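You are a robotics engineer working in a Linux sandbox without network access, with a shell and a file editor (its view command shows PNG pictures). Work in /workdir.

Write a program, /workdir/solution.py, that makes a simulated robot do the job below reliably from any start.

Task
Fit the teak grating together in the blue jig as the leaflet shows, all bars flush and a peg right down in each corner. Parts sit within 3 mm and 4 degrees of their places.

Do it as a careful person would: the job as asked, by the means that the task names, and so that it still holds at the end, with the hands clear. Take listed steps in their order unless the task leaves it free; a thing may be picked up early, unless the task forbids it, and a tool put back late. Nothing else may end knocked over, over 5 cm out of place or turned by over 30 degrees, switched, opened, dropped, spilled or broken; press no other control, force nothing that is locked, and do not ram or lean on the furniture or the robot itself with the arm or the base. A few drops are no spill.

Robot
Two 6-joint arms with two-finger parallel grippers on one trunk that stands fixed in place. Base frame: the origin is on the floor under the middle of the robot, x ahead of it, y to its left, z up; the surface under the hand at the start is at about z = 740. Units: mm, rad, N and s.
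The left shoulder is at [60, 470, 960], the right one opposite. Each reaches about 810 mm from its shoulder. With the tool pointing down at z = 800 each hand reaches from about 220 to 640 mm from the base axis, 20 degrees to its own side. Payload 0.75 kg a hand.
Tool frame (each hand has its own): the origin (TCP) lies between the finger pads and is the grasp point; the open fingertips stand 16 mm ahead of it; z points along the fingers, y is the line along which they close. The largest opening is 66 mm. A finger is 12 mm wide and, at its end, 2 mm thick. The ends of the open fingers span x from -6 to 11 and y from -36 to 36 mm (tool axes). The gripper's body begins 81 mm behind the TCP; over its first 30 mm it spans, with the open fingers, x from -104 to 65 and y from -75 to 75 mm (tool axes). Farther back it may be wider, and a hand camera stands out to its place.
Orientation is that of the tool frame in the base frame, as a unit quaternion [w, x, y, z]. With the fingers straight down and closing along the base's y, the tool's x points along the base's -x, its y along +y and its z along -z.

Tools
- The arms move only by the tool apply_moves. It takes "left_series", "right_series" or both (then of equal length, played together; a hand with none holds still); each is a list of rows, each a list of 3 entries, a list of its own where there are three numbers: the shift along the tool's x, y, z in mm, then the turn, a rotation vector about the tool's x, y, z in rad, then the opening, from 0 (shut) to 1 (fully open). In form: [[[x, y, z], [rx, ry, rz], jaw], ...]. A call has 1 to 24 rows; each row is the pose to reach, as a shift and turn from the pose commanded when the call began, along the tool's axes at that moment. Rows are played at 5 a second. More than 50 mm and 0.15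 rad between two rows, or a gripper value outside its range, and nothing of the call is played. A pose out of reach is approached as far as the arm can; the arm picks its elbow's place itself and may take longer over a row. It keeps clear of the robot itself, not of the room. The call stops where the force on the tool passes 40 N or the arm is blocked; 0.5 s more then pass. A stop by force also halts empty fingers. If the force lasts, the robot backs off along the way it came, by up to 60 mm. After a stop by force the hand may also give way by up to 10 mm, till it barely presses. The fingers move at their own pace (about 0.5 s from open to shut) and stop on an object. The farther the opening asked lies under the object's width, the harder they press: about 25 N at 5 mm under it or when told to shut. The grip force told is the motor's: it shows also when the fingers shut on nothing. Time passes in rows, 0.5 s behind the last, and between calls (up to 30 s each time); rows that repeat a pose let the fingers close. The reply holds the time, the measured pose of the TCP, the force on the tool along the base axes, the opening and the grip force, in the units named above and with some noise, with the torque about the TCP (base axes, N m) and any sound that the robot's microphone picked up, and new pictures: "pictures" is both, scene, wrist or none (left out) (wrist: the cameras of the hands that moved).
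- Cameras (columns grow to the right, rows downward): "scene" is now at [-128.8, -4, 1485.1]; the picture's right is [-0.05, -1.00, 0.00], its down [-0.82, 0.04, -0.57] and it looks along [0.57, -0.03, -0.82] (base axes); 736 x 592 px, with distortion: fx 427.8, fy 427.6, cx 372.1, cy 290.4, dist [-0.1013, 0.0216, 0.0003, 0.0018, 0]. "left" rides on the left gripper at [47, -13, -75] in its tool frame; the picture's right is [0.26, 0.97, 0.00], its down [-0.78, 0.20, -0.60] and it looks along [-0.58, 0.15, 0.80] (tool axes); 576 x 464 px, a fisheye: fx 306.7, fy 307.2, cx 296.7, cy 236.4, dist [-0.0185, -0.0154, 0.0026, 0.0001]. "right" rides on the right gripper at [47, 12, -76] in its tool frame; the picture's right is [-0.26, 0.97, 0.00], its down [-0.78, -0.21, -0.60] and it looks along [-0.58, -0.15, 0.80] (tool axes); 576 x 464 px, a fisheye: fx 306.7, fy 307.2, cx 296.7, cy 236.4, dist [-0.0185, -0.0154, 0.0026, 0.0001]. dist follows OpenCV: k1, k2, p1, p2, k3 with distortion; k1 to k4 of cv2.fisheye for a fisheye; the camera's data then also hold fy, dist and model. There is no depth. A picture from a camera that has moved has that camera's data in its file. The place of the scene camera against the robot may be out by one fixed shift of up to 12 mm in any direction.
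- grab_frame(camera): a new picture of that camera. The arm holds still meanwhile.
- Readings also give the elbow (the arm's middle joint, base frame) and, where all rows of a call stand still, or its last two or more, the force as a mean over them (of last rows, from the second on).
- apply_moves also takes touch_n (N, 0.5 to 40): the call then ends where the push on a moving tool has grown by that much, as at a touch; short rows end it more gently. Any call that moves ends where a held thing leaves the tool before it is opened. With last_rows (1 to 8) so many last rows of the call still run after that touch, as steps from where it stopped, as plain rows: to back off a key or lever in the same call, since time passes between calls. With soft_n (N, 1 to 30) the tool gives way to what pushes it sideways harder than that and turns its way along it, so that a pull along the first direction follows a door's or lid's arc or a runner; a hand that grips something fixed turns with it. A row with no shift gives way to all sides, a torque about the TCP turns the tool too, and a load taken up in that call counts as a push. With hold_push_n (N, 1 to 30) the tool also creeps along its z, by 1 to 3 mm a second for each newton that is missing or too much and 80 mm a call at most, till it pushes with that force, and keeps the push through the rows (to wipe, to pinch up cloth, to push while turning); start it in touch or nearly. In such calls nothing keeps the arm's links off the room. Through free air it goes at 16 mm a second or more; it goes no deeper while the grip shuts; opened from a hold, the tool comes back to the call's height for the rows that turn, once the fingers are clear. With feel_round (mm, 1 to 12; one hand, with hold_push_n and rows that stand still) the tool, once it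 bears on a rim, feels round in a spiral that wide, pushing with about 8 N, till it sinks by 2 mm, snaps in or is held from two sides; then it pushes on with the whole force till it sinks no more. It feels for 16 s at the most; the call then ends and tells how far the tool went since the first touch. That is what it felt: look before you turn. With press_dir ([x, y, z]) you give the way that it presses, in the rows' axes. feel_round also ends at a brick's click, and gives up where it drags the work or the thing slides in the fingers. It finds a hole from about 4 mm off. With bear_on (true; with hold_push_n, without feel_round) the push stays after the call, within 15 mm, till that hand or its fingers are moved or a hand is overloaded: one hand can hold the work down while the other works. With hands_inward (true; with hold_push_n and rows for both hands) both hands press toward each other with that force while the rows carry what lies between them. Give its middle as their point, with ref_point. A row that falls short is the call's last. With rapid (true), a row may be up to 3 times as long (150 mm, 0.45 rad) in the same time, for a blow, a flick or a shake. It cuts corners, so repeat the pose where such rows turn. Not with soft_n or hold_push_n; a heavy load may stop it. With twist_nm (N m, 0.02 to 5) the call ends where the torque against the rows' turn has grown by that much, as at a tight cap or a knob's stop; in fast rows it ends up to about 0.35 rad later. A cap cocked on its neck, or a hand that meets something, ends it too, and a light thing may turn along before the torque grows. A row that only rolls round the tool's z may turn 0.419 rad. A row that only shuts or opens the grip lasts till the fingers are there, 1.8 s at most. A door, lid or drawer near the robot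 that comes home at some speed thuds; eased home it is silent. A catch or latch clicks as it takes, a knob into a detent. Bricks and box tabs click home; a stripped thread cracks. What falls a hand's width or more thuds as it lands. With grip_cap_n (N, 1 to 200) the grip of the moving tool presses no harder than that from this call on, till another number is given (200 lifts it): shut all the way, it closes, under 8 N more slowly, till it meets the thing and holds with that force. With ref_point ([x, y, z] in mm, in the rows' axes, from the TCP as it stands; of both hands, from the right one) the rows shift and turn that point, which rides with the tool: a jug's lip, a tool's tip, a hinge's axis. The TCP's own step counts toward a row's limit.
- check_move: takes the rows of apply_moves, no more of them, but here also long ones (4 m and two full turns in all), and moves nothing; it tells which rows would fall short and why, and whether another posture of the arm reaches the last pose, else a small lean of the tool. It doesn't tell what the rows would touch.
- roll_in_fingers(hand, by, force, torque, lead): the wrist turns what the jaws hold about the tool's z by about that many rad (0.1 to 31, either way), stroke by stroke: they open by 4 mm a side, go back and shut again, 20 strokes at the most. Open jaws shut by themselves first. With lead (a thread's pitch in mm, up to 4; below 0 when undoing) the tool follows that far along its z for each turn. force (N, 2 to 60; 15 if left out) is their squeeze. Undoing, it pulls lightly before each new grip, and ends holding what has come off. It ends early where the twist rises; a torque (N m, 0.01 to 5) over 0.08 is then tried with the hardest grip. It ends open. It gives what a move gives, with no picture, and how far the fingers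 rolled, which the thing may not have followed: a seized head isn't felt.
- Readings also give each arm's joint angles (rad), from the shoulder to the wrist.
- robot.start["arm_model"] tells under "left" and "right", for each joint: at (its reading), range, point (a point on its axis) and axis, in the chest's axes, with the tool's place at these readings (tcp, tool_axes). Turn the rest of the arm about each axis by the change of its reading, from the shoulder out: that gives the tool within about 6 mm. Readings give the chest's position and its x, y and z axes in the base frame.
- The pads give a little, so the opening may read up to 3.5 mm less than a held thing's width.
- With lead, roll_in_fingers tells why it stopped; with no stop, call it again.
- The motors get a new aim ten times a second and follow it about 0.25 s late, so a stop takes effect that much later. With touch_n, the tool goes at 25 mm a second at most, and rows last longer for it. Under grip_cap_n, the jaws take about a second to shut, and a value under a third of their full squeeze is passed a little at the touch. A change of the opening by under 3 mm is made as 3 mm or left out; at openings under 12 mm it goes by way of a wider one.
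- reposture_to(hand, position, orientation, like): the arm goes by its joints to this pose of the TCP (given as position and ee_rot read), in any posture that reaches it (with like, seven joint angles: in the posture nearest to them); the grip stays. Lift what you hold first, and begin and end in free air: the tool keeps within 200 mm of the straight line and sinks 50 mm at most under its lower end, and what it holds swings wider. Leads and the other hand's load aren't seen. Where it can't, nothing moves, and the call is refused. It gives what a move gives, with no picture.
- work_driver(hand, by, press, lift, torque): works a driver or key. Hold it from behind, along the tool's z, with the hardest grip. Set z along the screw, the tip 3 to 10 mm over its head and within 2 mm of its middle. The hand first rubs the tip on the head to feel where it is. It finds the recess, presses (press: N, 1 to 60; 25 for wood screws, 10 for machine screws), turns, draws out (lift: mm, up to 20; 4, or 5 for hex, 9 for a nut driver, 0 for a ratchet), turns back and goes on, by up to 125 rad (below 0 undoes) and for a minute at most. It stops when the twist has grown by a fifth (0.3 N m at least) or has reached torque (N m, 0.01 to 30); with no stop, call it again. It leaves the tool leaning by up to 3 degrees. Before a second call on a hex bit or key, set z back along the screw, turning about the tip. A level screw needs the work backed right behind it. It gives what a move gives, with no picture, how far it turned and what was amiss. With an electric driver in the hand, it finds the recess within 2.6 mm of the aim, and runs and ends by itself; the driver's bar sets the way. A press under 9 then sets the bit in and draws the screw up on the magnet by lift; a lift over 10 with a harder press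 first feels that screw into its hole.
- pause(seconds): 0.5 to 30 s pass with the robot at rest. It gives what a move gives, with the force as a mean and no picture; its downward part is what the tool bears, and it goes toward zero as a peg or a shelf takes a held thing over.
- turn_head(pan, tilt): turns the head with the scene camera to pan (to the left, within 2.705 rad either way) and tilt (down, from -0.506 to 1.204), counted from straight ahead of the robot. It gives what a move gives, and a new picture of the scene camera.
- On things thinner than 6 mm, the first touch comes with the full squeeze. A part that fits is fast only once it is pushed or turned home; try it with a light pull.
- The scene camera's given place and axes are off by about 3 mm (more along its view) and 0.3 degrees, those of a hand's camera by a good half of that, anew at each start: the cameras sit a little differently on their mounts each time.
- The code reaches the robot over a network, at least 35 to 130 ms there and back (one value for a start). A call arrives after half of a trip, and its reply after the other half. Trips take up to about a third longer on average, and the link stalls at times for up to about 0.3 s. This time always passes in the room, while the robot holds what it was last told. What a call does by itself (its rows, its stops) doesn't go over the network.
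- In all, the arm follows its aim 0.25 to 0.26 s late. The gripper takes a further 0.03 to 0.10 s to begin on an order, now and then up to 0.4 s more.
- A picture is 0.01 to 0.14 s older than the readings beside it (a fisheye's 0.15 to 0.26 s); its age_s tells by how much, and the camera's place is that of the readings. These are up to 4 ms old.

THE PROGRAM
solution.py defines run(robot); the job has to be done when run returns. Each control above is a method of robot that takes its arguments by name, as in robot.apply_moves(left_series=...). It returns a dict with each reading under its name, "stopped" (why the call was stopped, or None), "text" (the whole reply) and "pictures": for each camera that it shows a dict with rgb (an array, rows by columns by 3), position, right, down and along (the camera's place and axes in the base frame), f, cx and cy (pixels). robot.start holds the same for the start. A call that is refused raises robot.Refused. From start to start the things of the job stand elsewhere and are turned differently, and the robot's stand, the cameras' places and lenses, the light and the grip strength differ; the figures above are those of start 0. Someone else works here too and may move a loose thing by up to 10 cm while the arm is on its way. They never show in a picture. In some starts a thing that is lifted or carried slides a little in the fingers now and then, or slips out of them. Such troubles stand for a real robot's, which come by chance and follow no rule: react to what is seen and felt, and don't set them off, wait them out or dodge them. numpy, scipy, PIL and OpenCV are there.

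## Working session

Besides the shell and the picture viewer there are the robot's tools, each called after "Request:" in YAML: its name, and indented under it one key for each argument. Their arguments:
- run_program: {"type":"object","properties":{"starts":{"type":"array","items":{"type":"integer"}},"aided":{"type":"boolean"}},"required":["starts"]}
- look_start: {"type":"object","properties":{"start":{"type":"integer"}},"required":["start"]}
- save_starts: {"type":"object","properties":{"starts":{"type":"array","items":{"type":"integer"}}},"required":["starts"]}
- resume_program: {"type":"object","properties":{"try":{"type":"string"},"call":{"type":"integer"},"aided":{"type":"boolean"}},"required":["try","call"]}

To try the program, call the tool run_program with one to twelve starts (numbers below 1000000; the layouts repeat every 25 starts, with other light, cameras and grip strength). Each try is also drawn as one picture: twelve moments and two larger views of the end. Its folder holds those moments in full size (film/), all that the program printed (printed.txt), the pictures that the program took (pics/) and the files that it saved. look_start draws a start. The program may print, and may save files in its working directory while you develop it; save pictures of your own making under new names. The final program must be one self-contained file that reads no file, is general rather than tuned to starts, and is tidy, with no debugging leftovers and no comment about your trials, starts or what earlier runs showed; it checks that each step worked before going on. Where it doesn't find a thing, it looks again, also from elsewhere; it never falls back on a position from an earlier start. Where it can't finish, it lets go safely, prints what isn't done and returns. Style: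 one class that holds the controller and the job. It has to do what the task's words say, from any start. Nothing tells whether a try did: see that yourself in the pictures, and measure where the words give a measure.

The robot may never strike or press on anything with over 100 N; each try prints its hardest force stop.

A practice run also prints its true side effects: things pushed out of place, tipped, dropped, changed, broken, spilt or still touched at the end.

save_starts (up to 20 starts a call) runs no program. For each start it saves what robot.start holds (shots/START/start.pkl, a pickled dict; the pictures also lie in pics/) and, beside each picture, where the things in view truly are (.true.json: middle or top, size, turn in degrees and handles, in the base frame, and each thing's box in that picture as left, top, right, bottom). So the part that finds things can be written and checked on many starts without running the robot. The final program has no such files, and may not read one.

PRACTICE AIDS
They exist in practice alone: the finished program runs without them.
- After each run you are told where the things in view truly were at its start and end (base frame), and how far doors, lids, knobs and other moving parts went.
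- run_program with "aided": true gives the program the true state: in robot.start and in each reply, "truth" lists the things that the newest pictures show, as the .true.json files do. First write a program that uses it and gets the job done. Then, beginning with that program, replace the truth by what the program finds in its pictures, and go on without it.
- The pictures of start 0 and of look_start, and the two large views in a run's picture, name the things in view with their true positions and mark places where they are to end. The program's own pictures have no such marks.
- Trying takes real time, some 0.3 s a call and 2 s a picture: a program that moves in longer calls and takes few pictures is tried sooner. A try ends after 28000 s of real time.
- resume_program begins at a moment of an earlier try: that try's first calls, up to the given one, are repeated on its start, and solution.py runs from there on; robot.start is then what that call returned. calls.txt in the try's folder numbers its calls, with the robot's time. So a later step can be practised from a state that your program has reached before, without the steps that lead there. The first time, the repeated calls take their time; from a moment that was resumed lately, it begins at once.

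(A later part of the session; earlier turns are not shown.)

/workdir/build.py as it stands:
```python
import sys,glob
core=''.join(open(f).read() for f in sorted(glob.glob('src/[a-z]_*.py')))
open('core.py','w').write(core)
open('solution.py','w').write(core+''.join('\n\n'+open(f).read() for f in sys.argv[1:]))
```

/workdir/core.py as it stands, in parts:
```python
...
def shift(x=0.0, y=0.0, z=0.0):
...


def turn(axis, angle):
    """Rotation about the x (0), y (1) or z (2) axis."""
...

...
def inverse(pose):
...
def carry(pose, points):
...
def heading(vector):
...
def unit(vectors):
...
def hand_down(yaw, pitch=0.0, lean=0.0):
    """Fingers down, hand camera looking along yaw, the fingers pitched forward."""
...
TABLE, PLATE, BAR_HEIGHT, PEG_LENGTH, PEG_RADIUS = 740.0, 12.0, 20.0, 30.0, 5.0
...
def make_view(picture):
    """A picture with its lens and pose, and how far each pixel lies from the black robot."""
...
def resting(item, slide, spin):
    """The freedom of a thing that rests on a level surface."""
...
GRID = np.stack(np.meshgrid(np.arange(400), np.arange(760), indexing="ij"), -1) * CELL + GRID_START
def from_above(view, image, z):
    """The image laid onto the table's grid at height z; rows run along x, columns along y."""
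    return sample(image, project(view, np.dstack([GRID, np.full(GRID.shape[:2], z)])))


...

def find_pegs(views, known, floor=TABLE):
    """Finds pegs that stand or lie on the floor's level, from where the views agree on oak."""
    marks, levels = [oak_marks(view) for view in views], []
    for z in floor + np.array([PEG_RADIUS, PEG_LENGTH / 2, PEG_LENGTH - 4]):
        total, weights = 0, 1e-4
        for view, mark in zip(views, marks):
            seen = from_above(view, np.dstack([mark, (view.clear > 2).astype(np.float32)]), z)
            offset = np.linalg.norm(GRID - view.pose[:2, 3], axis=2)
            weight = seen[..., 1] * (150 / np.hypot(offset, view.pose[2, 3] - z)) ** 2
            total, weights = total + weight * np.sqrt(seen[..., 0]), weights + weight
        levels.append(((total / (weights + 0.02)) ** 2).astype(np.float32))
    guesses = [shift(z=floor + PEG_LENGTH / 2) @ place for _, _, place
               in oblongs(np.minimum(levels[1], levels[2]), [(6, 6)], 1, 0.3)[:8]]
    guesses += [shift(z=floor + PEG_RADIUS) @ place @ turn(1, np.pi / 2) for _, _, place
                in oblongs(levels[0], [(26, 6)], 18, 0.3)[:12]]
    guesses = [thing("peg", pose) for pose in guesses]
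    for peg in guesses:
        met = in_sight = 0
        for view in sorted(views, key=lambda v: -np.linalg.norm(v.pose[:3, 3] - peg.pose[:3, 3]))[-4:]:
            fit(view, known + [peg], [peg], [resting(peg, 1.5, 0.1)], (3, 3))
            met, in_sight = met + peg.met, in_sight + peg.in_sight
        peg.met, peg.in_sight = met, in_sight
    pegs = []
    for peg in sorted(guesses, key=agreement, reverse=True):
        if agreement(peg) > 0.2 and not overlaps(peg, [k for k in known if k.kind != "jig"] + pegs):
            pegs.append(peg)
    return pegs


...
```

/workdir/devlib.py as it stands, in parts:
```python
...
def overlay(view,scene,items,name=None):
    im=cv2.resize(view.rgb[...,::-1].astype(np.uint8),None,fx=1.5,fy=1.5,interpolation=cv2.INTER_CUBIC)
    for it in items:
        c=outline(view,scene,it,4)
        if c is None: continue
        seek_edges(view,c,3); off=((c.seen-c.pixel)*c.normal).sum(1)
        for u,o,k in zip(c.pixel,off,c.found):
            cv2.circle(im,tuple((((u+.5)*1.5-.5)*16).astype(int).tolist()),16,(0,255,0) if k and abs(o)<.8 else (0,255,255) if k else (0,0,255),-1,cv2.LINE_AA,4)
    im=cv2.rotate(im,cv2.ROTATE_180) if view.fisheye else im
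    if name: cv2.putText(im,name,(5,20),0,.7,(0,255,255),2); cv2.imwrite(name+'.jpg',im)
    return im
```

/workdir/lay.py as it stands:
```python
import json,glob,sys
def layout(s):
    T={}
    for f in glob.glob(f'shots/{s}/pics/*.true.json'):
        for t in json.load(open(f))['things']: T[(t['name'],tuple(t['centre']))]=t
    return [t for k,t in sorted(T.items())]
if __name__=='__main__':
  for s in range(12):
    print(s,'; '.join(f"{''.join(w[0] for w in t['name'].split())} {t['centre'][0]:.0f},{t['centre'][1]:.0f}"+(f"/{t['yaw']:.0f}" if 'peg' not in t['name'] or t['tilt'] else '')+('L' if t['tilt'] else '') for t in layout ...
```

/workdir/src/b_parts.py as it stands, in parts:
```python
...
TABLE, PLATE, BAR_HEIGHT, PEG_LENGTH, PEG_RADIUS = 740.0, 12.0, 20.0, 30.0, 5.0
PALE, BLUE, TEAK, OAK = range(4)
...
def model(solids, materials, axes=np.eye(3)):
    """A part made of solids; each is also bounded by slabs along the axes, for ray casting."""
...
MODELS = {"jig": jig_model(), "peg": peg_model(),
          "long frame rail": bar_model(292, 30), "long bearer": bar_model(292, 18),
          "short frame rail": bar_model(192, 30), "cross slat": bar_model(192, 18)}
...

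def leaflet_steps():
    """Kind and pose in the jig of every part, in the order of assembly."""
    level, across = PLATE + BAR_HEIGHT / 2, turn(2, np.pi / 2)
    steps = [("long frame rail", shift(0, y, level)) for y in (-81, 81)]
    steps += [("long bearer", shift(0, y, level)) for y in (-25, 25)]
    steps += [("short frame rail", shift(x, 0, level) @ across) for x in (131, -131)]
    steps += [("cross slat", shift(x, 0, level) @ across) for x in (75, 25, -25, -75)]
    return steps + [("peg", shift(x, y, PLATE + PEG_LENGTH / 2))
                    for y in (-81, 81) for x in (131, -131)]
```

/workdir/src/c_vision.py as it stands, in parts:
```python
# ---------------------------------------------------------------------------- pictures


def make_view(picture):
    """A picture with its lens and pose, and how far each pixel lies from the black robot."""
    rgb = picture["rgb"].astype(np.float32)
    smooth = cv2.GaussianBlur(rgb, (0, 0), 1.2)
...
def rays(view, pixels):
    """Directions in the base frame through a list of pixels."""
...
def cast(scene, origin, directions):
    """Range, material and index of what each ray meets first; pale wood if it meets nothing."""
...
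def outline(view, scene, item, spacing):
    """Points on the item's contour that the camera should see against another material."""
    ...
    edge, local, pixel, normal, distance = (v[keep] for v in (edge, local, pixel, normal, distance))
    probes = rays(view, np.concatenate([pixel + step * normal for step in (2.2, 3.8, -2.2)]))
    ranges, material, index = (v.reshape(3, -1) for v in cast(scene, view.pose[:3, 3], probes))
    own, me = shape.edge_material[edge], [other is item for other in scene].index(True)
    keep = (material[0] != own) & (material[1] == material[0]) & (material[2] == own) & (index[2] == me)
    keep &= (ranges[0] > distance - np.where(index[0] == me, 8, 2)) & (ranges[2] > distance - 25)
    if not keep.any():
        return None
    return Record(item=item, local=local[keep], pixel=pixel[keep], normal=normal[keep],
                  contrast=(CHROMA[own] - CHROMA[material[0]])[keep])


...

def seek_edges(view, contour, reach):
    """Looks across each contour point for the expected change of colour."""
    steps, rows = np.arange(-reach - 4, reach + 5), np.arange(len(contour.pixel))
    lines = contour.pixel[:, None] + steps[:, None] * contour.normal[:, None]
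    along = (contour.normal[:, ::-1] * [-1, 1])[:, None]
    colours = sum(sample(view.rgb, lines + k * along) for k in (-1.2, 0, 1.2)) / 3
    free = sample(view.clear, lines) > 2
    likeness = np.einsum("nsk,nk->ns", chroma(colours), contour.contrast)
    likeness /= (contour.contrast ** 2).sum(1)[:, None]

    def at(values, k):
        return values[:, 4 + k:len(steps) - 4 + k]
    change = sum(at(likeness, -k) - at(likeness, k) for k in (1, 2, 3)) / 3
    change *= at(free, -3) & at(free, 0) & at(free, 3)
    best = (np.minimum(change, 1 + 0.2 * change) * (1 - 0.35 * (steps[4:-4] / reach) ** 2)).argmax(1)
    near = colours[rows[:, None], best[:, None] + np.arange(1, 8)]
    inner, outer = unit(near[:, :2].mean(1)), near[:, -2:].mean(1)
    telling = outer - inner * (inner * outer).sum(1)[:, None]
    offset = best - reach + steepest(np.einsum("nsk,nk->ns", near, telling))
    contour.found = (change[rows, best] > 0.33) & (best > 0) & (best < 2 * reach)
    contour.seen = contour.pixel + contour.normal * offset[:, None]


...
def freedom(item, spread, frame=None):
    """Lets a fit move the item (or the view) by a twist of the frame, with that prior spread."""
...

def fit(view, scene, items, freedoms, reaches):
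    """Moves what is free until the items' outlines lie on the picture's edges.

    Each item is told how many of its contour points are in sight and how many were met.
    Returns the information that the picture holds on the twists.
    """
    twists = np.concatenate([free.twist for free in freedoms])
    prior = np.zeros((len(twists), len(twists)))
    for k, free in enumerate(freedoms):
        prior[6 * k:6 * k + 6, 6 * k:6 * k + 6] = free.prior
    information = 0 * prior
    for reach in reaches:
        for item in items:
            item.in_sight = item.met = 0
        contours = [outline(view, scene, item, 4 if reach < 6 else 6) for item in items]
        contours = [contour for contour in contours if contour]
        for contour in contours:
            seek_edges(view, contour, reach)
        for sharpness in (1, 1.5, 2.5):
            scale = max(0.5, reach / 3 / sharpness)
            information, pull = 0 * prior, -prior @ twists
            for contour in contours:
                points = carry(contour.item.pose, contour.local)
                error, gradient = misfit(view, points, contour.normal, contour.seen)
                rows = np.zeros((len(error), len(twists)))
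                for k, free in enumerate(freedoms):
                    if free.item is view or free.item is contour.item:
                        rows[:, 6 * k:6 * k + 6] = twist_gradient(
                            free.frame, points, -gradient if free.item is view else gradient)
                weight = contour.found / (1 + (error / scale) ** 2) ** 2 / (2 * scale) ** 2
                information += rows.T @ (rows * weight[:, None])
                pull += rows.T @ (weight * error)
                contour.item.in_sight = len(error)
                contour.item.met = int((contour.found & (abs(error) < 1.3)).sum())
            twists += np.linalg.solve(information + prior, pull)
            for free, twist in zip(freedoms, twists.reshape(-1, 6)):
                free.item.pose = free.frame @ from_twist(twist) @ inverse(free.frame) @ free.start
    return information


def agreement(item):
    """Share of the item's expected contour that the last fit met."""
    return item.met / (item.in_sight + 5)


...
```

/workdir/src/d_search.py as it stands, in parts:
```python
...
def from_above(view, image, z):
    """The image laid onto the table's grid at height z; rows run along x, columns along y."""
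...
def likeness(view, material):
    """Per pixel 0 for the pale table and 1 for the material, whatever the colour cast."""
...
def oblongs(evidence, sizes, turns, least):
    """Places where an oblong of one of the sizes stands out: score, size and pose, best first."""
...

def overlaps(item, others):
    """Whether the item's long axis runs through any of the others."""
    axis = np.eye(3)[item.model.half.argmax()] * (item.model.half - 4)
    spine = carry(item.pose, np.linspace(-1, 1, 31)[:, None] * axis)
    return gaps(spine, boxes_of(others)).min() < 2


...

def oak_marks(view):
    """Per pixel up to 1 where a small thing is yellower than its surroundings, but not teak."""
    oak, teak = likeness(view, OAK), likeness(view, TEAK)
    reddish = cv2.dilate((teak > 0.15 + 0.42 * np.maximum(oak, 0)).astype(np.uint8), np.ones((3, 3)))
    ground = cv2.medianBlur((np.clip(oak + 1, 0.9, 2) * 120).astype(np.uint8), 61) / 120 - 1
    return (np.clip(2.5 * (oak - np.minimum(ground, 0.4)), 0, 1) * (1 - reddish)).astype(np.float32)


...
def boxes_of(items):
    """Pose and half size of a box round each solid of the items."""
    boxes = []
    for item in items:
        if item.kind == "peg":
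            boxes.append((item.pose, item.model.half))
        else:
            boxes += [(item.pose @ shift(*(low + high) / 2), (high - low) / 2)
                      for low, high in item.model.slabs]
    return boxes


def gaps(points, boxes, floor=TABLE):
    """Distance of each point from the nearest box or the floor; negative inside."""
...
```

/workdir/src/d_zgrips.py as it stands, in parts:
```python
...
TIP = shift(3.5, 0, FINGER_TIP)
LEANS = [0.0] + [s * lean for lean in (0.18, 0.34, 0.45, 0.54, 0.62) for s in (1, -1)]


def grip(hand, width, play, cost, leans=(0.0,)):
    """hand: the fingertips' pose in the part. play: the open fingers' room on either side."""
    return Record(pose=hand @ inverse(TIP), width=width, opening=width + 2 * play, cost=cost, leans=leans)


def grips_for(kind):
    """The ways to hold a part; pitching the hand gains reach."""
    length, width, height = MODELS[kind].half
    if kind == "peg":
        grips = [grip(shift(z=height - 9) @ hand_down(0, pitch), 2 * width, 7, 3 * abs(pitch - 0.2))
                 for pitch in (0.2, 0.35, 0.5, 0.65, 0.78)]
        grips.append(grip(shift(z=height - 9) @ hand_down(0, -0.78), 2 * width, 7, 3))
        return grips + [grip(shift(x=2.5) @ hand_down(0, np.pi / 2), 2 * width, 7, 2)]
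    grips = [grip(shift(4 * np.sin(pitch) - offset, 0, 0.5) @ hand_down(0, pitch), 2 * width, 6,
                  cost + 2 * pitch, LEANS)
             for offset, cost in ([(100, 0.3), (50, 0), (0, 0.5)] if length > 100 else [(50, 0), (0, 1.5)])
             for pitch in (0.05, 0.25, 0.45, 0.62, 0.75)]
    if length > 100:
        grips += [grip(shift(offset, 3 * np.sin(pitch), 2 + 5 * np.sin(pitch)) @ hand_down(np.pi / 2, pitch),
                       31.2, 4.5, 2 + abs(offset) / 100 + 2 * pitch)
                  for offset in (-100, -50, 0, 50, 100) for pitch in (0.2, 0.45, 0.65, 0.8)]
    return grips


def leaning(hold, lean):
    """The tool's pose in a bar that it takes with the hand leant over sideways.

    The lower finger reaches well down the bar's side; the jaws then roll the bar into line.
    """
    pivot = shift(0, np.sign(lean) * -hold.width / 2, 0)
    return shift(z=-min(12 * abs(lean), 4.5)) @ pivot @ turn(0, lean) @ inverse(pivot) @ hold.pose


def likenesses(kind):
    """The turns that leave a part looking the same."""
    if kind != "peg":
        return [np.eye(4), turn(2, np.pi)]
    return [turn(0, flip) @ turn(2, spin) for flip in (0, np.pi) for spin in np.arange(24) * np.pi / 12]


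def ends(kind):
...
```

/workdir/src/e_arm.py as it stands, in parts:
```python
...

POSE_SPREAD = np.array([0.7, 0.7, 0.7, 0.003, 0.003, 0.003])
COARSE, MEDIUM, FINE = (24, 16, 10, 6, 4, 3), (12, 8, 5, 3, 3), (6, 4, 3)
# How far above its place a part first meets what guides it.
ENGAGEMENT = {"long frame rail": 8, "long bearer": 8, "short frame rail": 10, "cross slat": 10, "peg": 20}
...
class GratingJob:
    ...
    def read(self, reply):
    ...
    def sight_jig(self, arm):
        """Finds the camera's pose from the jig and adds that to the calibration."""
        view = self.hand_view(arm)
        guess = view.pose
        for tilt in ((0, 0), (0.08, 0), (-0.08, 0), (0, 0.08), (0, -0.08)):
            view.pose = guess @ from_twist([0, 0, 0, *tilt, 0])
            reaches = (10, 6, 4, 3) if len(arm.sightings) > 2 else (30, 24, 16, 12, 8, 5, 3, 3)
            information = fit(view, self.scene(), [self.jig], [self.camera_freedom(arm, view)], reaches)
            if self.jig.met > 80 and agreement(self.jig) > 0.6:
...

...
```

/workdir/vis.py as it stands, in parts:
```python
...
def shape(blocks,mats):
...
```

View /workdir/v/m1.jpg

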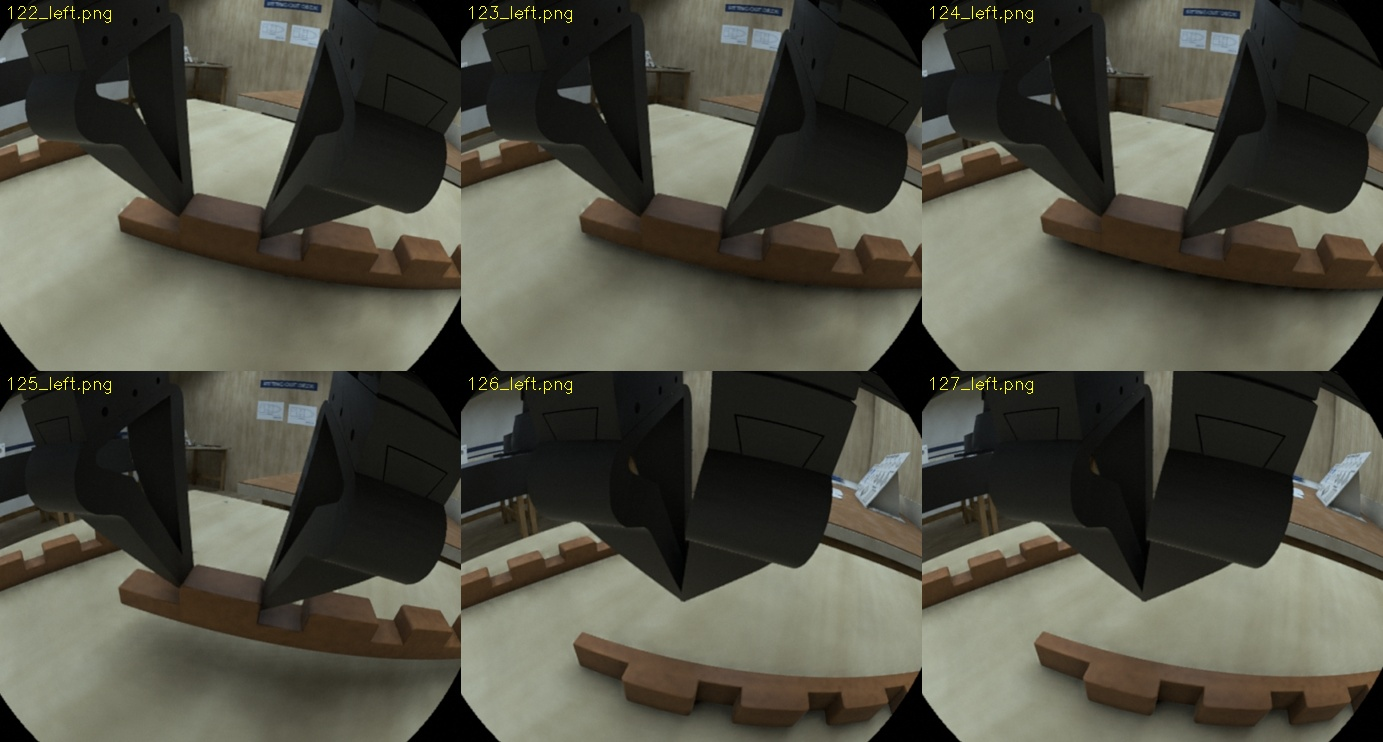

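```bash
cd /workdir && cp -r src /tmp/src_019 && cp -r src src_019.bak && python - <<'E'
import re
def sub(f,a,b,n=1):
    s=open(f).read(); assert s.count(a)>=1,(f,a); open(f,'w').write(s.replace(a,b) if n==0 else s.replace(a,b,n))
V='src/c_vision.py'
sub(V,'''    return Record(item=item, local=local[keep], pixel=pixel[keep], normal=normal[keep],
                  contrast''','''    return Record(view=view, item=item, local=local[keep], pixel=pixel[keep], normal=normal[keep],
                  contrast''')
sub(V,'''def seek_edges(view, contour, reach):
    """Looks across each contour point for the expected change of colour."""
    steps, rows = np.arange(-reach - 4, reach + 5), np.arange(len(contour.pixel))''','''def seek_edges(contour, reach):
    """Looks across each contour point for the expected change of colour."""
    view, steps, rows = contour.view, np.arange(-reach - 4, reach + 5), np.arange(len(contour.pixel))''')
sub(V,'''def fit(view, scene, items, freedoms, reaches):
    """Moves what is free until the items' outlines lie on the picture's edges.
''','''def fit(views, scene, items, freedoms, reaches):
    """Moves what is free until the items' outlines lie on the pictures' edges.
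''')
sub(V,"Returns the information that the picture holds on the twists.","Returns the information that the pictures hold on the twists.")
sub(V,'''        for item in items:
            item.in_sight = item.met = 0
        contours = [outline(view, scene, item, 4 if reach < 6 else 6) for item in items]''','''        contours = [outline(view, scene, item, 4 if reach < 6 else 6) for view in views for item in items]''')
sub(V,"seek_edges(view, contour, reach)\n","seek_edges(contour, reach)\n")
sub(V,'''            for contour in contours:
                points = carry(contour.item.pose, contour.local)
''','''            for item in items:
                item.in_sight = item.met = 0
            for contour in contours:
                view, points = contour.view, carry(contour.item.pose, contour.local)
''')
sub(V,"contour.item.in_sight = len(error)","contour.item.in_sight += len(error)")
sub(V,"contour.item.met = int(","contour.item.met += int(")
sub(V,'''def agreement(item):''','''def refine(views, known, free, reaches):
    """Fits one thing to several pictures, each of whose cameras may be a little out."""
    views = [Record(**vars(view)) for view in views]
    cameras = [freedom(view, 1.5 * POSE_SPREAD) for view in views] if len(views) > 1 else []
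    fit(views, known + [free.item], [free.item], [free] + cameras, reaches)
    return free.item


def agreement(item):''')
sub(V,'''# ---------------------------------------------------------------------------- pictures

''','''# ---------------------------------------------------------------------------- pictures

POSE_SPREAD = np.array([0.7, 0.7, 0.7, 0.003, 0.003, 0.003])  # of a calibrated hand camera
COARSE, MEDIUM, FINE = (24, 16, 10, 6, 4, 3), (12, 8, 5, 3, 3), (6, 4, 3)  # pixels to seek edges in

''')
sub('src/e_arm.py','''POSE_SPREAD = np.array([0.7, 0.7, 0.7, 0.003, 0.003, 0.003])
COARSE, MEDIUM, FINE = (24, 16, 10, 6, 4, 3), (12, 8, 5, 3, 3), (6, 4, 3)
''','')
for f in ('src/d_search.py','src/e_arm.py','src/f_job.py'): sub(f,'fit(view, ','fit([view], ',0)
sub('devlib.py','seek_edges(view,c,3)','seek_edges(c,3)')

S='src/d_search.py'
s=open(S).read()
a=s.index('def overlaps('); b=s.index('def oak_marks(')
s=s[:a]+'''def surface(known, points):
    """Height of the table, or of the known things on it, at the points (x, y)."""
    eye, flat = np.array([500, 0, 1e6]), points.reshape(-1, 2)
    directions = unit(np.c_[flat, np.full(len(flat), TABLE)] - eye)
    heights = eye[2] + cast(known, eye, directions)[0] * directions[:, 2]
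    return np.maximum(heights, TABLE).reshape(points.shape[:-1])


def settled(kind, place, known):
    """The plane on which a bar would come to rest if let down at that place."""
    reach, slopes = MODELS[kind].half[0] - 3, np.linspace(-0.4, 0.4, 81)
    along = np.linspace(-reach, reach, 61)
    heights = surface(known, place[:2, 3] + along[:, None] * place[:2, 0])
    middles = (heights - slopes[:, None] * along).max(1)
    return shift(z=middles.min()) @ place @ turn(1, -np.arctan(slopes[middles.argmin()]))


def overlaps(item, others):
    """Whether much of the item's long axis runs through the others."""
    axis = np.eye(3)[item.model.half.argmax()] * (item.model.half - 4)
    spine = carry(item.pose, np.linspace(-1, 1, 31)[:, None] * axis)
    return np.mean(gaps(spine, boxes_of(others), -np.inf) < 1) > 0.3


def teak_marks(view, known):
    """Per pixel: how surely it shows no teak, and how surely teak of no known thing."""
    teak = np.clip(2.5 * (likeness(view, TEAK) - 0.15), 0, 1)
    pixels = np.indices(teak.shape)[::-1].reshape(2, -1).T.astype(float)
    expected = (cast(known, view.pose[:3, 3], rays(view, pixels))[1] == TEAK).reshape(teak.shape)
    expected = cv2.dilate(expected.astype(np.uint8), np.ones((7, 7) if view.fisheye else (3, 3)))
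    return np.dstack([(1 - teak) * (view.clear > 2), teak * (1 - expected)]).astype(np.float32)


def find_bars(views, kinds, known):
    """Finds bars of these kinds, best match first.

    One view serves for bars that lie on the table; several also tell those that lie on things.
    """
    marks, layers = [teak_marks(view, known) for view in views], []
    for z in TABLE + np.arange(7, 57 if len(views) > 1 else 15, 7):
        absent, fresh = np.max([from_above(view, mark, z) for view, mark in zip(views, marks)], 0).T
        layers.append(((1 - absent) * fresh).T)
    teak, bars = np.minimum(layers[1:], layers[:-1]).max(0), []
    sizes, failures = {(2 * MODELS[kind].half[0], 22) for kind in kinds}, 0
    for _, (length, _), place in oblongs(teak, sizes, 60, 0.25):
        wanted = [kind for kind in sorted(set(kinds)) if 2 * MODELS[kind].half[0] == length
                  and [bar.kind for bar in bars].count(kind) < kinds.count(kind)]
        if not wanted or failures > 10 or np.mean(
                surface(bars, place[:2, 3] + np.linspace(-80, 80, 9)[:, None] * place[:2, 0]) > TABLE + 1) > 0.3:
            continue
        plane, guesses = settled(wanted[0], place, known + bars), []
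        for spread in ([6, 6, 0, 0, 0, 0.04], [6, 6, 5, 0.25, 0.05, 0.04])[:len(views)]:
            if all(agreement(bar) < 0.75 for bar in guesses):
                guesses += [refine(views, known + bars, freedom(bar, spread, shift(*bar.pose[:3, 3] - plane[:3, 3]) @ plane),
                                   MEDIUM if len(views) > 1 else (4, 3, 3))
                            for bar in (thing(kind, lying(kind, plane, roll)) for kind in wanted for roll in range(4))]
        bar = max(guesses, key=lambda guess: agreement(guess) + 0.04 * (guess.pose[2, 2] > 0.9))
        if bar.met > 25 * len(views) and agreement(bar) > 0.5 and not overlaps(bar, known + bars):
            bars.append(bar)
        else:
            failures += 1
    return bars


'''+s[b:]
open(S,'w').write(s)
sub('src/b_parts.py','''def leaflet_steps():''','''def lying(kind, plane, roll):
    """Pose of a bar that lies on the plane, rolled from upright by so many quarter turns."""
    return plane @ shift(z=MODELS[kind].half[2 - roll % 2]) @ turn(0, roll * np.pi / 2)


def leaflet_steps():''')
E
python build.py && cat t10.py | head -30; ls /tmp/loose*.pkl | wc -l
```

```text
from core import *
import pickle,glob,sys
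np.set_printoptions(linewidth=220,suppress=True,precision=1)
D=pickle.load(open(sorted(glob.glob('runs/*/D.pkl'))[-1],'rb'))
from itertools import groupby
for tag,g in groupby(D,key=lambda d:d[0]):
    g=list(g); C=np.array([d[1] for d in g]); Q=np.array([d[2] for d in g]); Jr=np.array([np.delete(d[3]['right_joint angles'],2) for d in g]); P=np.array([d[3]['right_position'] for d in g]); F=np.array([d[3]['right_force'] for d in g])
    print(tag,'dt',round(g[1][3]['time_s']-g[0][3]['time_s'],1))
    if 'repeat' in tag: print('  pos std',P.std(0).round(2).tolist(),'joint std',Jr.std(0)*1000,'lag',(C-Jr).mean(0)*1000)
    else:
        j=int(tag[-1]); print('  joint',(Jr[:,j]-C[0,j])*1000,'\n  dpos ',np.linalg.norm(np.diff(P,axis=0),axis=1), 'others',np.ptp(Jr,axis=0)*1000,'\n  Fx',F[:,0])
12
```

```bash
cd /workdir && python - <<'E'
def sub(f,a,b,n=1):
    s=open(f).read(); assert s.count(a)>=1,(f,a); open(f,'w').write(s.replace(a,b) if n==0 else s.replace(a,b,n))
def between(f,a,b,new):
    s=open(f).read(); i=s.index(a); j=s.index(b,i); open(f,'w').write(s[:i]+new+s[j:])
S='src/d_search.py'
sub(S,"np.dstack([GRID, np.full(GRID.shape[:2], z)])","np.dstack([GRID, np.broadcast_to(z, GRID.shape[:2])])")
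between(S,'def find_bars(','def oak_marks(','''def fit_bar(views, kinds, place, known):
    """The bar, of whichever kind and on whichever face, that best fits at about that place."""
    plane, guesses = settled(kinds[0], place, known), []
    for spread in ([6, 6, 0, 0, 0, 0.04], [6, 6, 5, 0.25, 0.05, 0.04])[:len(views)]:
        for kind, roll in product(kinds, range(4)):
            bar = thing(kind, lying(kind, plane, roll))
            free = freedom(bar, spread, bar.pose @ turn(0, -roll * np.pi / 2))
            guesses.append(refine(views, known, free, MEDIUM if len(views) > 1 else (4, 3, 3)))
        if max(map(agreement, guesses)) > 0.75:
            break
    return max(guesses, key=lambda guess: agreement(guess) + 0.04 * (guess.pose[2, 2] > 0.9))


def find_bars(views, kinds, known):
    """Finds bars of these kinds, best match first.

    One view serves for bars that lie on the table; several also tell those that lie on things.
    """
    marks, layers = [teak_marks(view, known) for view in views], []
    for z in TABLE + np.arange(7, 57 if len(views) > 1 else 15, 7):
        seen = np.max([from_above(view, mark, z) for view, mark in zip(views, marks)], axis=0)
        layers.append((1 - seen[..., 0]) * seen[..., 1])
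    teak = np.minimum(layers[1:], layers[:-1]).max(0)
    bars, left, failures = [], list(kinds), 0
    for _, (length, _), place in oblongs(teak, {(2 * MODELS[kind].half[0], 22) for kind in kinds}, 60, 0.25):
        wanted = [kind for kind in sorted(set(left)) if 2 * MODELS[kind].half[0] == length]
        middle = place[:2, 3] + np.linspace(-80, 80, 9)[:, None] * place[:2, 0]
        if wanted and failures < 6 and np.mean(surface(bars, middle) > TABLE + 1) < 0.3:
            bar = fit_bar(views, wanted, place, known + bars)
            if bar.met > 25 * len(views) and agreement(bar) > 0.5 and not overlaps(bar, known + bars):
                bars.append(bar)
                left.remove(bar.kind)
            else:
                failures += 1
    return bars


''')
between(S,'def find_pegs(','# ------','''def peg_guesses(views, floor):
    """Poses of pegs that might stand or lie on the floor, from where the views agree on oak."""
    levels = []
    for z in (floor + height for height in (PEG_RADIUS, PEG_LENGTH / 2, PEG_LENGTH - 4)):
        total, weights = 0, 0.02
        for view in views:
            seen = from_above(view, np.dstack([oak_marks(view), (view.clear > 2).astype(np.float32)]), z)
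            offset = np.linalg.norm(GRID - view.pose[:2, 3], axis=2)
            weight = seen[..., 1] * (150 / np.hypot(offset, view.pose[2, 3] - z)) ** 2
            total, weights = total + weight * np.sqrt(seen[..., 0]), weights + weight
        levels.append(((total / weights) ** 2).astype(np.float32))
    return ([place @ shift(z=PEG_LENGTH / 2) for _, _, place
             in oblongs(np.minimum(levels[1], levels[2]), [(6, 6)], 1, 0.3)[:8]]
            + [place @ shift(z=PEG_RADIUS) @ turn(1, np.pi / 2) for _, _, place
               in oblongs(levels[0], [(26, 6)], 18, 0.3)[:12]])


def find_pegs(views, known):
    """Finds pegs on the table, in the rack or on the known things, best match first."""
    poses = [shift(z=TABLE) @ pose for pose in peg_guesses(views, TABLE)]
    poses += [shift(z=floor) @ pose for pose in peg_guesses(views, surface(known, GRID))
              for floor in surface(known, pose[None, :2, 3]) if floor > TABLE + 1]
    guesses, pegs = [thing("peg", pose) for pose in poses], []
    for peg in guesses:
        nearest = sorted(views, key=lambda view: np.linalg.norm(view.pose[:3, 3] - peg.pose[:3, 3]))
        refine(nearest[:4], known, resting(peg, 2.5, 0.1), (5, 3, 3))
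    for peg in sorted(guesses, key=agreement, reverse=True):
        if agreement(peg) > 0.3 and not overlaps(peg, [k for k in known if k.kind != "jig"] + pegs):
            pegs.append(peg)
    return pegs


''')
E
python build.py
cat > t15.py <<'E'
from core import *
import pickle,time,sys
from lay import layout
np.set_printoptions(linewidth=200,suppress=True,precision=1)
for s in map(int,sys.argv[1:]):
    D=pickle.load(open(f'runs/009_start{s}/data.pkl','rb')); v=make_view(D['scene']); jig=thing('jig',D['jig'])
    if s==0: print(D.keys(), type(D['views'][0]) if 'views' in D else '')
    t=time.time(); bars=find_bars([v],[k for k,_ in leaflet_steps() if k!='peg'],[jig]); t1=time.time()-t
    T=layout(s)
    def err(b):
        c=[x for x in T if b.kind in x['name']]; return min(np.linalg.norm(x['centre']-b.pose[:3,3]) for x in c)
    print(s,f'{t1:.0f}s',len(bars),' '.join(f"{agreement(b):.2f}/{err(b):.0f}"+('' if b.pose[2,2]>.9 else 'ROLL') for b in bars))
E
python t15.py 0 1 2 3 4 5 6 7 8 9 10 11; grep -l find_pegs t*.py
```

```text
dict_keys(['start', 'views', 'log', 'scene', 'jig', 'arms']) <class 'dict'>
0 2s 10 0.84/3 0.91/3 0.90/1 0.94/6 0.94/6 0.78/5 0.95/6 0.92/8 0.90/1 0.88/3
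1 2s 10 0.88/14 0.85/14 0.89/16 0.70/12 0.87/19 0.89/20 0.95/16 0.95/14 0.90/15 0.89/21
2 2s 10 0.87/14 0.81/7ROLL 0.86/8ROLL 0.88/8 0.92/17 0.68/15 0.87/11 0.82/8 0.88/12 0.85/10
3 2s 10 0.91/11 0.82/8 0.77/2 0.90/6 0.67/14 0.80/8 0.85/13 0.89/4 0.95/9 0.89/10
4 2s 10 0.90/12 0.91/11 0.86/14 0.91/9 0.88/14 0.91/9 0.88/9 0.90/12 0.83/10ROLL 0.88/13
5 2s 10 0.86/7 0.79/3ROLL 0.82/6ROLL 0.84/5ROLL 0.82/5ROLL 0.89/7 0.90/9ROLL 0.81/5ROLL 0.72/6ROLL 0.93/6
6 2s 10 0.91/6 0.92/1 0.91/6 0.91/7 0.90/7 0.86/6 0.84/5 0.72/6 0.88/5 0.89/8
7 2s 10 0.88/11 0.70/10 0.88/10 0.86/13ROLL 0.91/7 0.84/12 0.91/9 0.73/11 0.87/11 0.93/10
8 2s 10 0.73/7ROLL 0.77/6ROLL 0.87/16 0.88/14ROLL 0.89/13ROLL 0.83/18 0.88/20 0.78/14 0.74/14 0.86/14
9 2s 10 0.74/14 0.68/16 0.79/13 0.91/11 0.91/10 0.89/12 0.87/14 0.89/11 0.93/15 0.90/13
10 2s 10 0.93/9 0.84/8 0.87/8ROLL 0.83/12ROLL 0.83/4ROLL 0.89/6 0.87/10 0.69/6 0.92/9 0.90/8
11 2s 10 0.94/3 0.84/6 0.80/5ROLL 0.75/3 0.78/3ROLL 0.90/7ROLL 0.78/3 0.82/4 0.87/3 0.95/3
t9.py
```

```bash
cd /workdir && python - <<'E'
def sub(f,a,b,n=1):
    s=open(f).read(); assert s.count(a)>=1,(f,a); open(f,'w').write(s.replace(a,b) if n==0 else s.replace(a,b,n))
S='src/d_search.py'
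sub(S,'''    plane, guesses = settled(kinds[0], place, known), []
    for spread in ([6, 6, 0, 0, 0, 0.04], [6, 6, 5, 0.25, 0.05, 0.04])[:len(views)]:
        for kind, roll in product(kinds, range(4)):
            bar = thing(kind, lying(kind, plane, roll))
            free = freedom(bar, spread, bar.pose @ turn(0, -roll * np.pi / 2))
            guesses.append(refine(views, known, free, MEDIUM if len(views) > 1 else (4, 3, 3)))
        if max(map(agreement, guesses)) > 0.75:
            break
    return max(guesses, key=lambda guess: agreement(guess) + 0.04 * (guess.pose[2, 2] > 0.9))
''','''    plane, guesses, several = settled(kinds[0], place, known), [], len(views) > 1
    for spread in ([6, 6, 0, 0, 0, 0.04], [6, 6, 5, 0.25, 0.05, 0.04])[:1 + several]:
        for kind, roll in product(kinds, range(4 if several else 1)):
            bar = thing(kind, lying(kind, plane, roll))
            free = freedom(bar, spread, bar.pose @ turn(0, -roll * np.pi / 2))
            guesses.append(refine(views, known, free, COARSE[1:] if several else (4, 3, 3)))
        if max(map(agreement, guesses)) > 0.8:
            break
    return max(guesses, key=agreement)
''')
sub(S,"One view serves for bars that lie on the table; several also tell those that lie on things.","One view serves for bars upright on the table; several also tell how they lie, and on what.")
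E
python build.py; cat t9.py
```

```text
from core import *
import pickle,time,sys
from lay import layout
np.set_printoptions(linewidth=200,suppress=True,precision=1)
for s in range(12):
    D=pickle.load(open(f'runs/009_start{s}/data.pkl','rb')); v=make_view(D['scene']); j=thing('jig',D['jig']); T=layout(s); t=time.time()
    B=find_bars(v,[k for k,_ in leaflet_steps()[:10]],[j]); t1=time.time()-t; out=[]
    for b in B:
        m=min(T,key=lambda t:np.linalg.norm(b.pose[:3,3]-t['centre'])); e=np.linalg.norm(b.pose[:3,3]-m['centre'])
        out.append(f"{e:.0f}/{agreement(b):.2f}"+('' if m['name']==b.kind else '!'+b.kind))
    V=[]
    for d in D['views']: w=make_view(d['P']); w.pose=d['pose']; V.append(w)
    t=time.time(); P=find_pegs(V,[j]+B); t2=time.time()-t; o2=[]
    for b in P:
        m=min(T,key=lambda t:np.linalg.norm(b.pose[:3,3]-t['centre'])); e=b.pose[:3,3]-m['centre']
        o2.append(f"{agreement(b):.2f}({b.in_sight}){e.round(0)}")
    L=find_leaflet(v,j)
    print(s,len(B)," ".join(o2),f"{t2:.1f}s")
```

```bash
cd /workdir && sed -i 's/B=find_bars(v,/B=find_bars([v],/; s/{e.round(0)}/{np.linalg.norm(e):.0f}/; s/print(s,len(B),/print(s,len(B),sum("!" in o for o in out),/' t9.py && python t9.py
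```

```text
0 10 0 0.95(145)3 0.89(42)2 0.85(60)2 0.79(56)3 5.9s
1 10 0 0.95(162)14 0.93(125)13 0.92(103)13 0.65(72)14 8.7s
2 10 0 0.96(158)11 0.92(72)11 0.91(156)10 0.87(95)11 6.3s
3 10 0 0.95(130)6 0.94(121)7 0.91(72)7 0.84(65)7 6.0s
4 10 0 0.94(83)10 0.94(132)10 0.91(72)11 0.71(61)10 5.9s
5 10 0 0.95(135)5 0.90(66)5 0.88(112)5 0.77(21)6 6.2s
6 10 0 0.96(113)3 0.96(107)2 0.93(120)2 0.89(99)2 6.0s
7 10 0 0.92(125)9 0.86(31)8 0.77(72)10 0.64(9)10 5.4s
8 10 0 0.94(98)14 0.92(161)14 0.91(76)14 0.74(72)15 5.4s
9 10 0 0.94(72)12 0.93(78)13 0.90(68)13 0.77(72)12 6.9s
10 10 0 0.93(132)7 0.91(111)7 0.81(72)7 0.59(51)6 7.4s
11 10 0 0.94(84)3 0.94(74)3 0.89(118)3 0.81(118)3 6.5s
```

```bash
cd /workdir && python - <<'E'
def sub(f,a,b,n=1):
    s=open(f).read(); assert s.count(a)>=1,(f,a); open(f,'w').write(s.replace(a,b) if n==0 else s.replace(a,b,n))
def between(f,a,b,new):
    s=open(f).read(); i=s.index(a); j=s.index(b,i); open(f,'w').write(s[:i]+new+s[j:])
sub('src/d_search.py','agreement(peg) > 0.3','agreement(peg) > 0.4')
G='src/d_zgrips.py'
between(G,'def grip(','def likenesses(','''def grip(hand, width, play, cost, leans=(0.0,)):
    """hand: the fingertips' pose in the part. play: the open fingers' room on either side."""
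    return Record(pose=hand @ inverse(TIP), width=width, opening=width + 2 * play, cost=cost, leans=leans)


def grips_for(kind, rolls):
    """The ways to hold a part, for a bar while it lies in these rolls; pitching the hand gains reach."""
    half = MODELS[kind].half
    if kind == "peg":
        grips = [grip(shift(z=half[2] - 9) @ hand_down(0, pitch), 2 * PEG_RADIUS, 7, 3 * abs(pitch - 0.2))
                 for pitch in (0.2, 0.35, 0.5, 0.65, 0.78, -0.78)]
        return grips + [grip(shift(x=2.5) @ hand_down(0, np.pi / 2), 2 * PEG_RADIUS, 7, 2)]
    offsets = [(100, 0.3), (50, 0), (0, 0.5)] if half[0] > 100 else [(50, 0), (0, 1.5)]
    grips = [grip(turn(0, -roll * np.pi / 2) @ turn(2, yaw)
                  @ shift(4 * np.sin(pitch) - offset, 0, half[2 - roll % 2] - 9.5) @ hand_down(0, pitch),
                  2 * half[1 + roll % 2], 6, cost + 2 * pitch, LEANS)
             for roll in rolls for yaw in (0, np.pi)[:1 + roll % 2]
             for offset, cost in offsets for pitch in (0.05, 0.25, 0.45, 0.62, 0.75)]
    if half[0] > 100 and TOOTH:
        grips += [grip(shift(offset, 3 * np.sin(pitch), 2 + 5 * np.sin(pitch)) @ hand_down(np.pi / 2, pitch),
                       31.2, 4.5, 4 + abs(offset) / 100 + 2 * pitch)
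                  for offset in (-100, -50, 0, 50, 100) for pitch in (0.2, 0.45, 0.65, 0.8)]
    return grips


def leaning(hold, lean):
    """The tool's pose in a bar that it takes with the hand leant over sideways.

    The lower finger reaches well down the bar's side; the jaws then roll the bar into line.
    """
    across = hold.pose[:3, 1]
    frame = shift(*(hold.pose @ TIP)[:3, 3])
    frame[:3, :3] = np.c_[np.cross(across, up := unit(-hold.pose[:3, 2] * [0, 1, 1])), across, up]
    pivot = shift(0, np.sign(lean) * -hold.width / 2, -0.5)
    return (frame @ shift(z=-min(12 * abs(lean), 4.5)) @ pivot @ turn(0, lean) @ inverse(frame @ pivot)
            @ hold.pose)


def rolls_of(part):
    """By how many quarter turns a bar lies rolled over, either way."""
    return 0 if part.kind == "peg" else round(abs(heading(part.pose[2, [2, 1]])) / (np.pi / 2))


''')
sub(G,'LEANS = [0.0]','TOOTH = True\nLEANS = [0.0]')
E
python - <<'E'
import sys; sys.path.insert(0,'/workdir')
E
grep -n "leaning\|grips_for" src/*.py dev*.py | cut -c1-140
```

```text
src/d_zgrips.py:13:def grips_for(kind, rolls):
src/d_zgrips.py:33:def leaning(hold, lean):
src/f_job.py:131:                tool = like @ leaning(hold, lean)
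src/f_job.py:165:        holds = [(hand, hold) for hand in self.arms for hold in grips_for(part.kind)]
```

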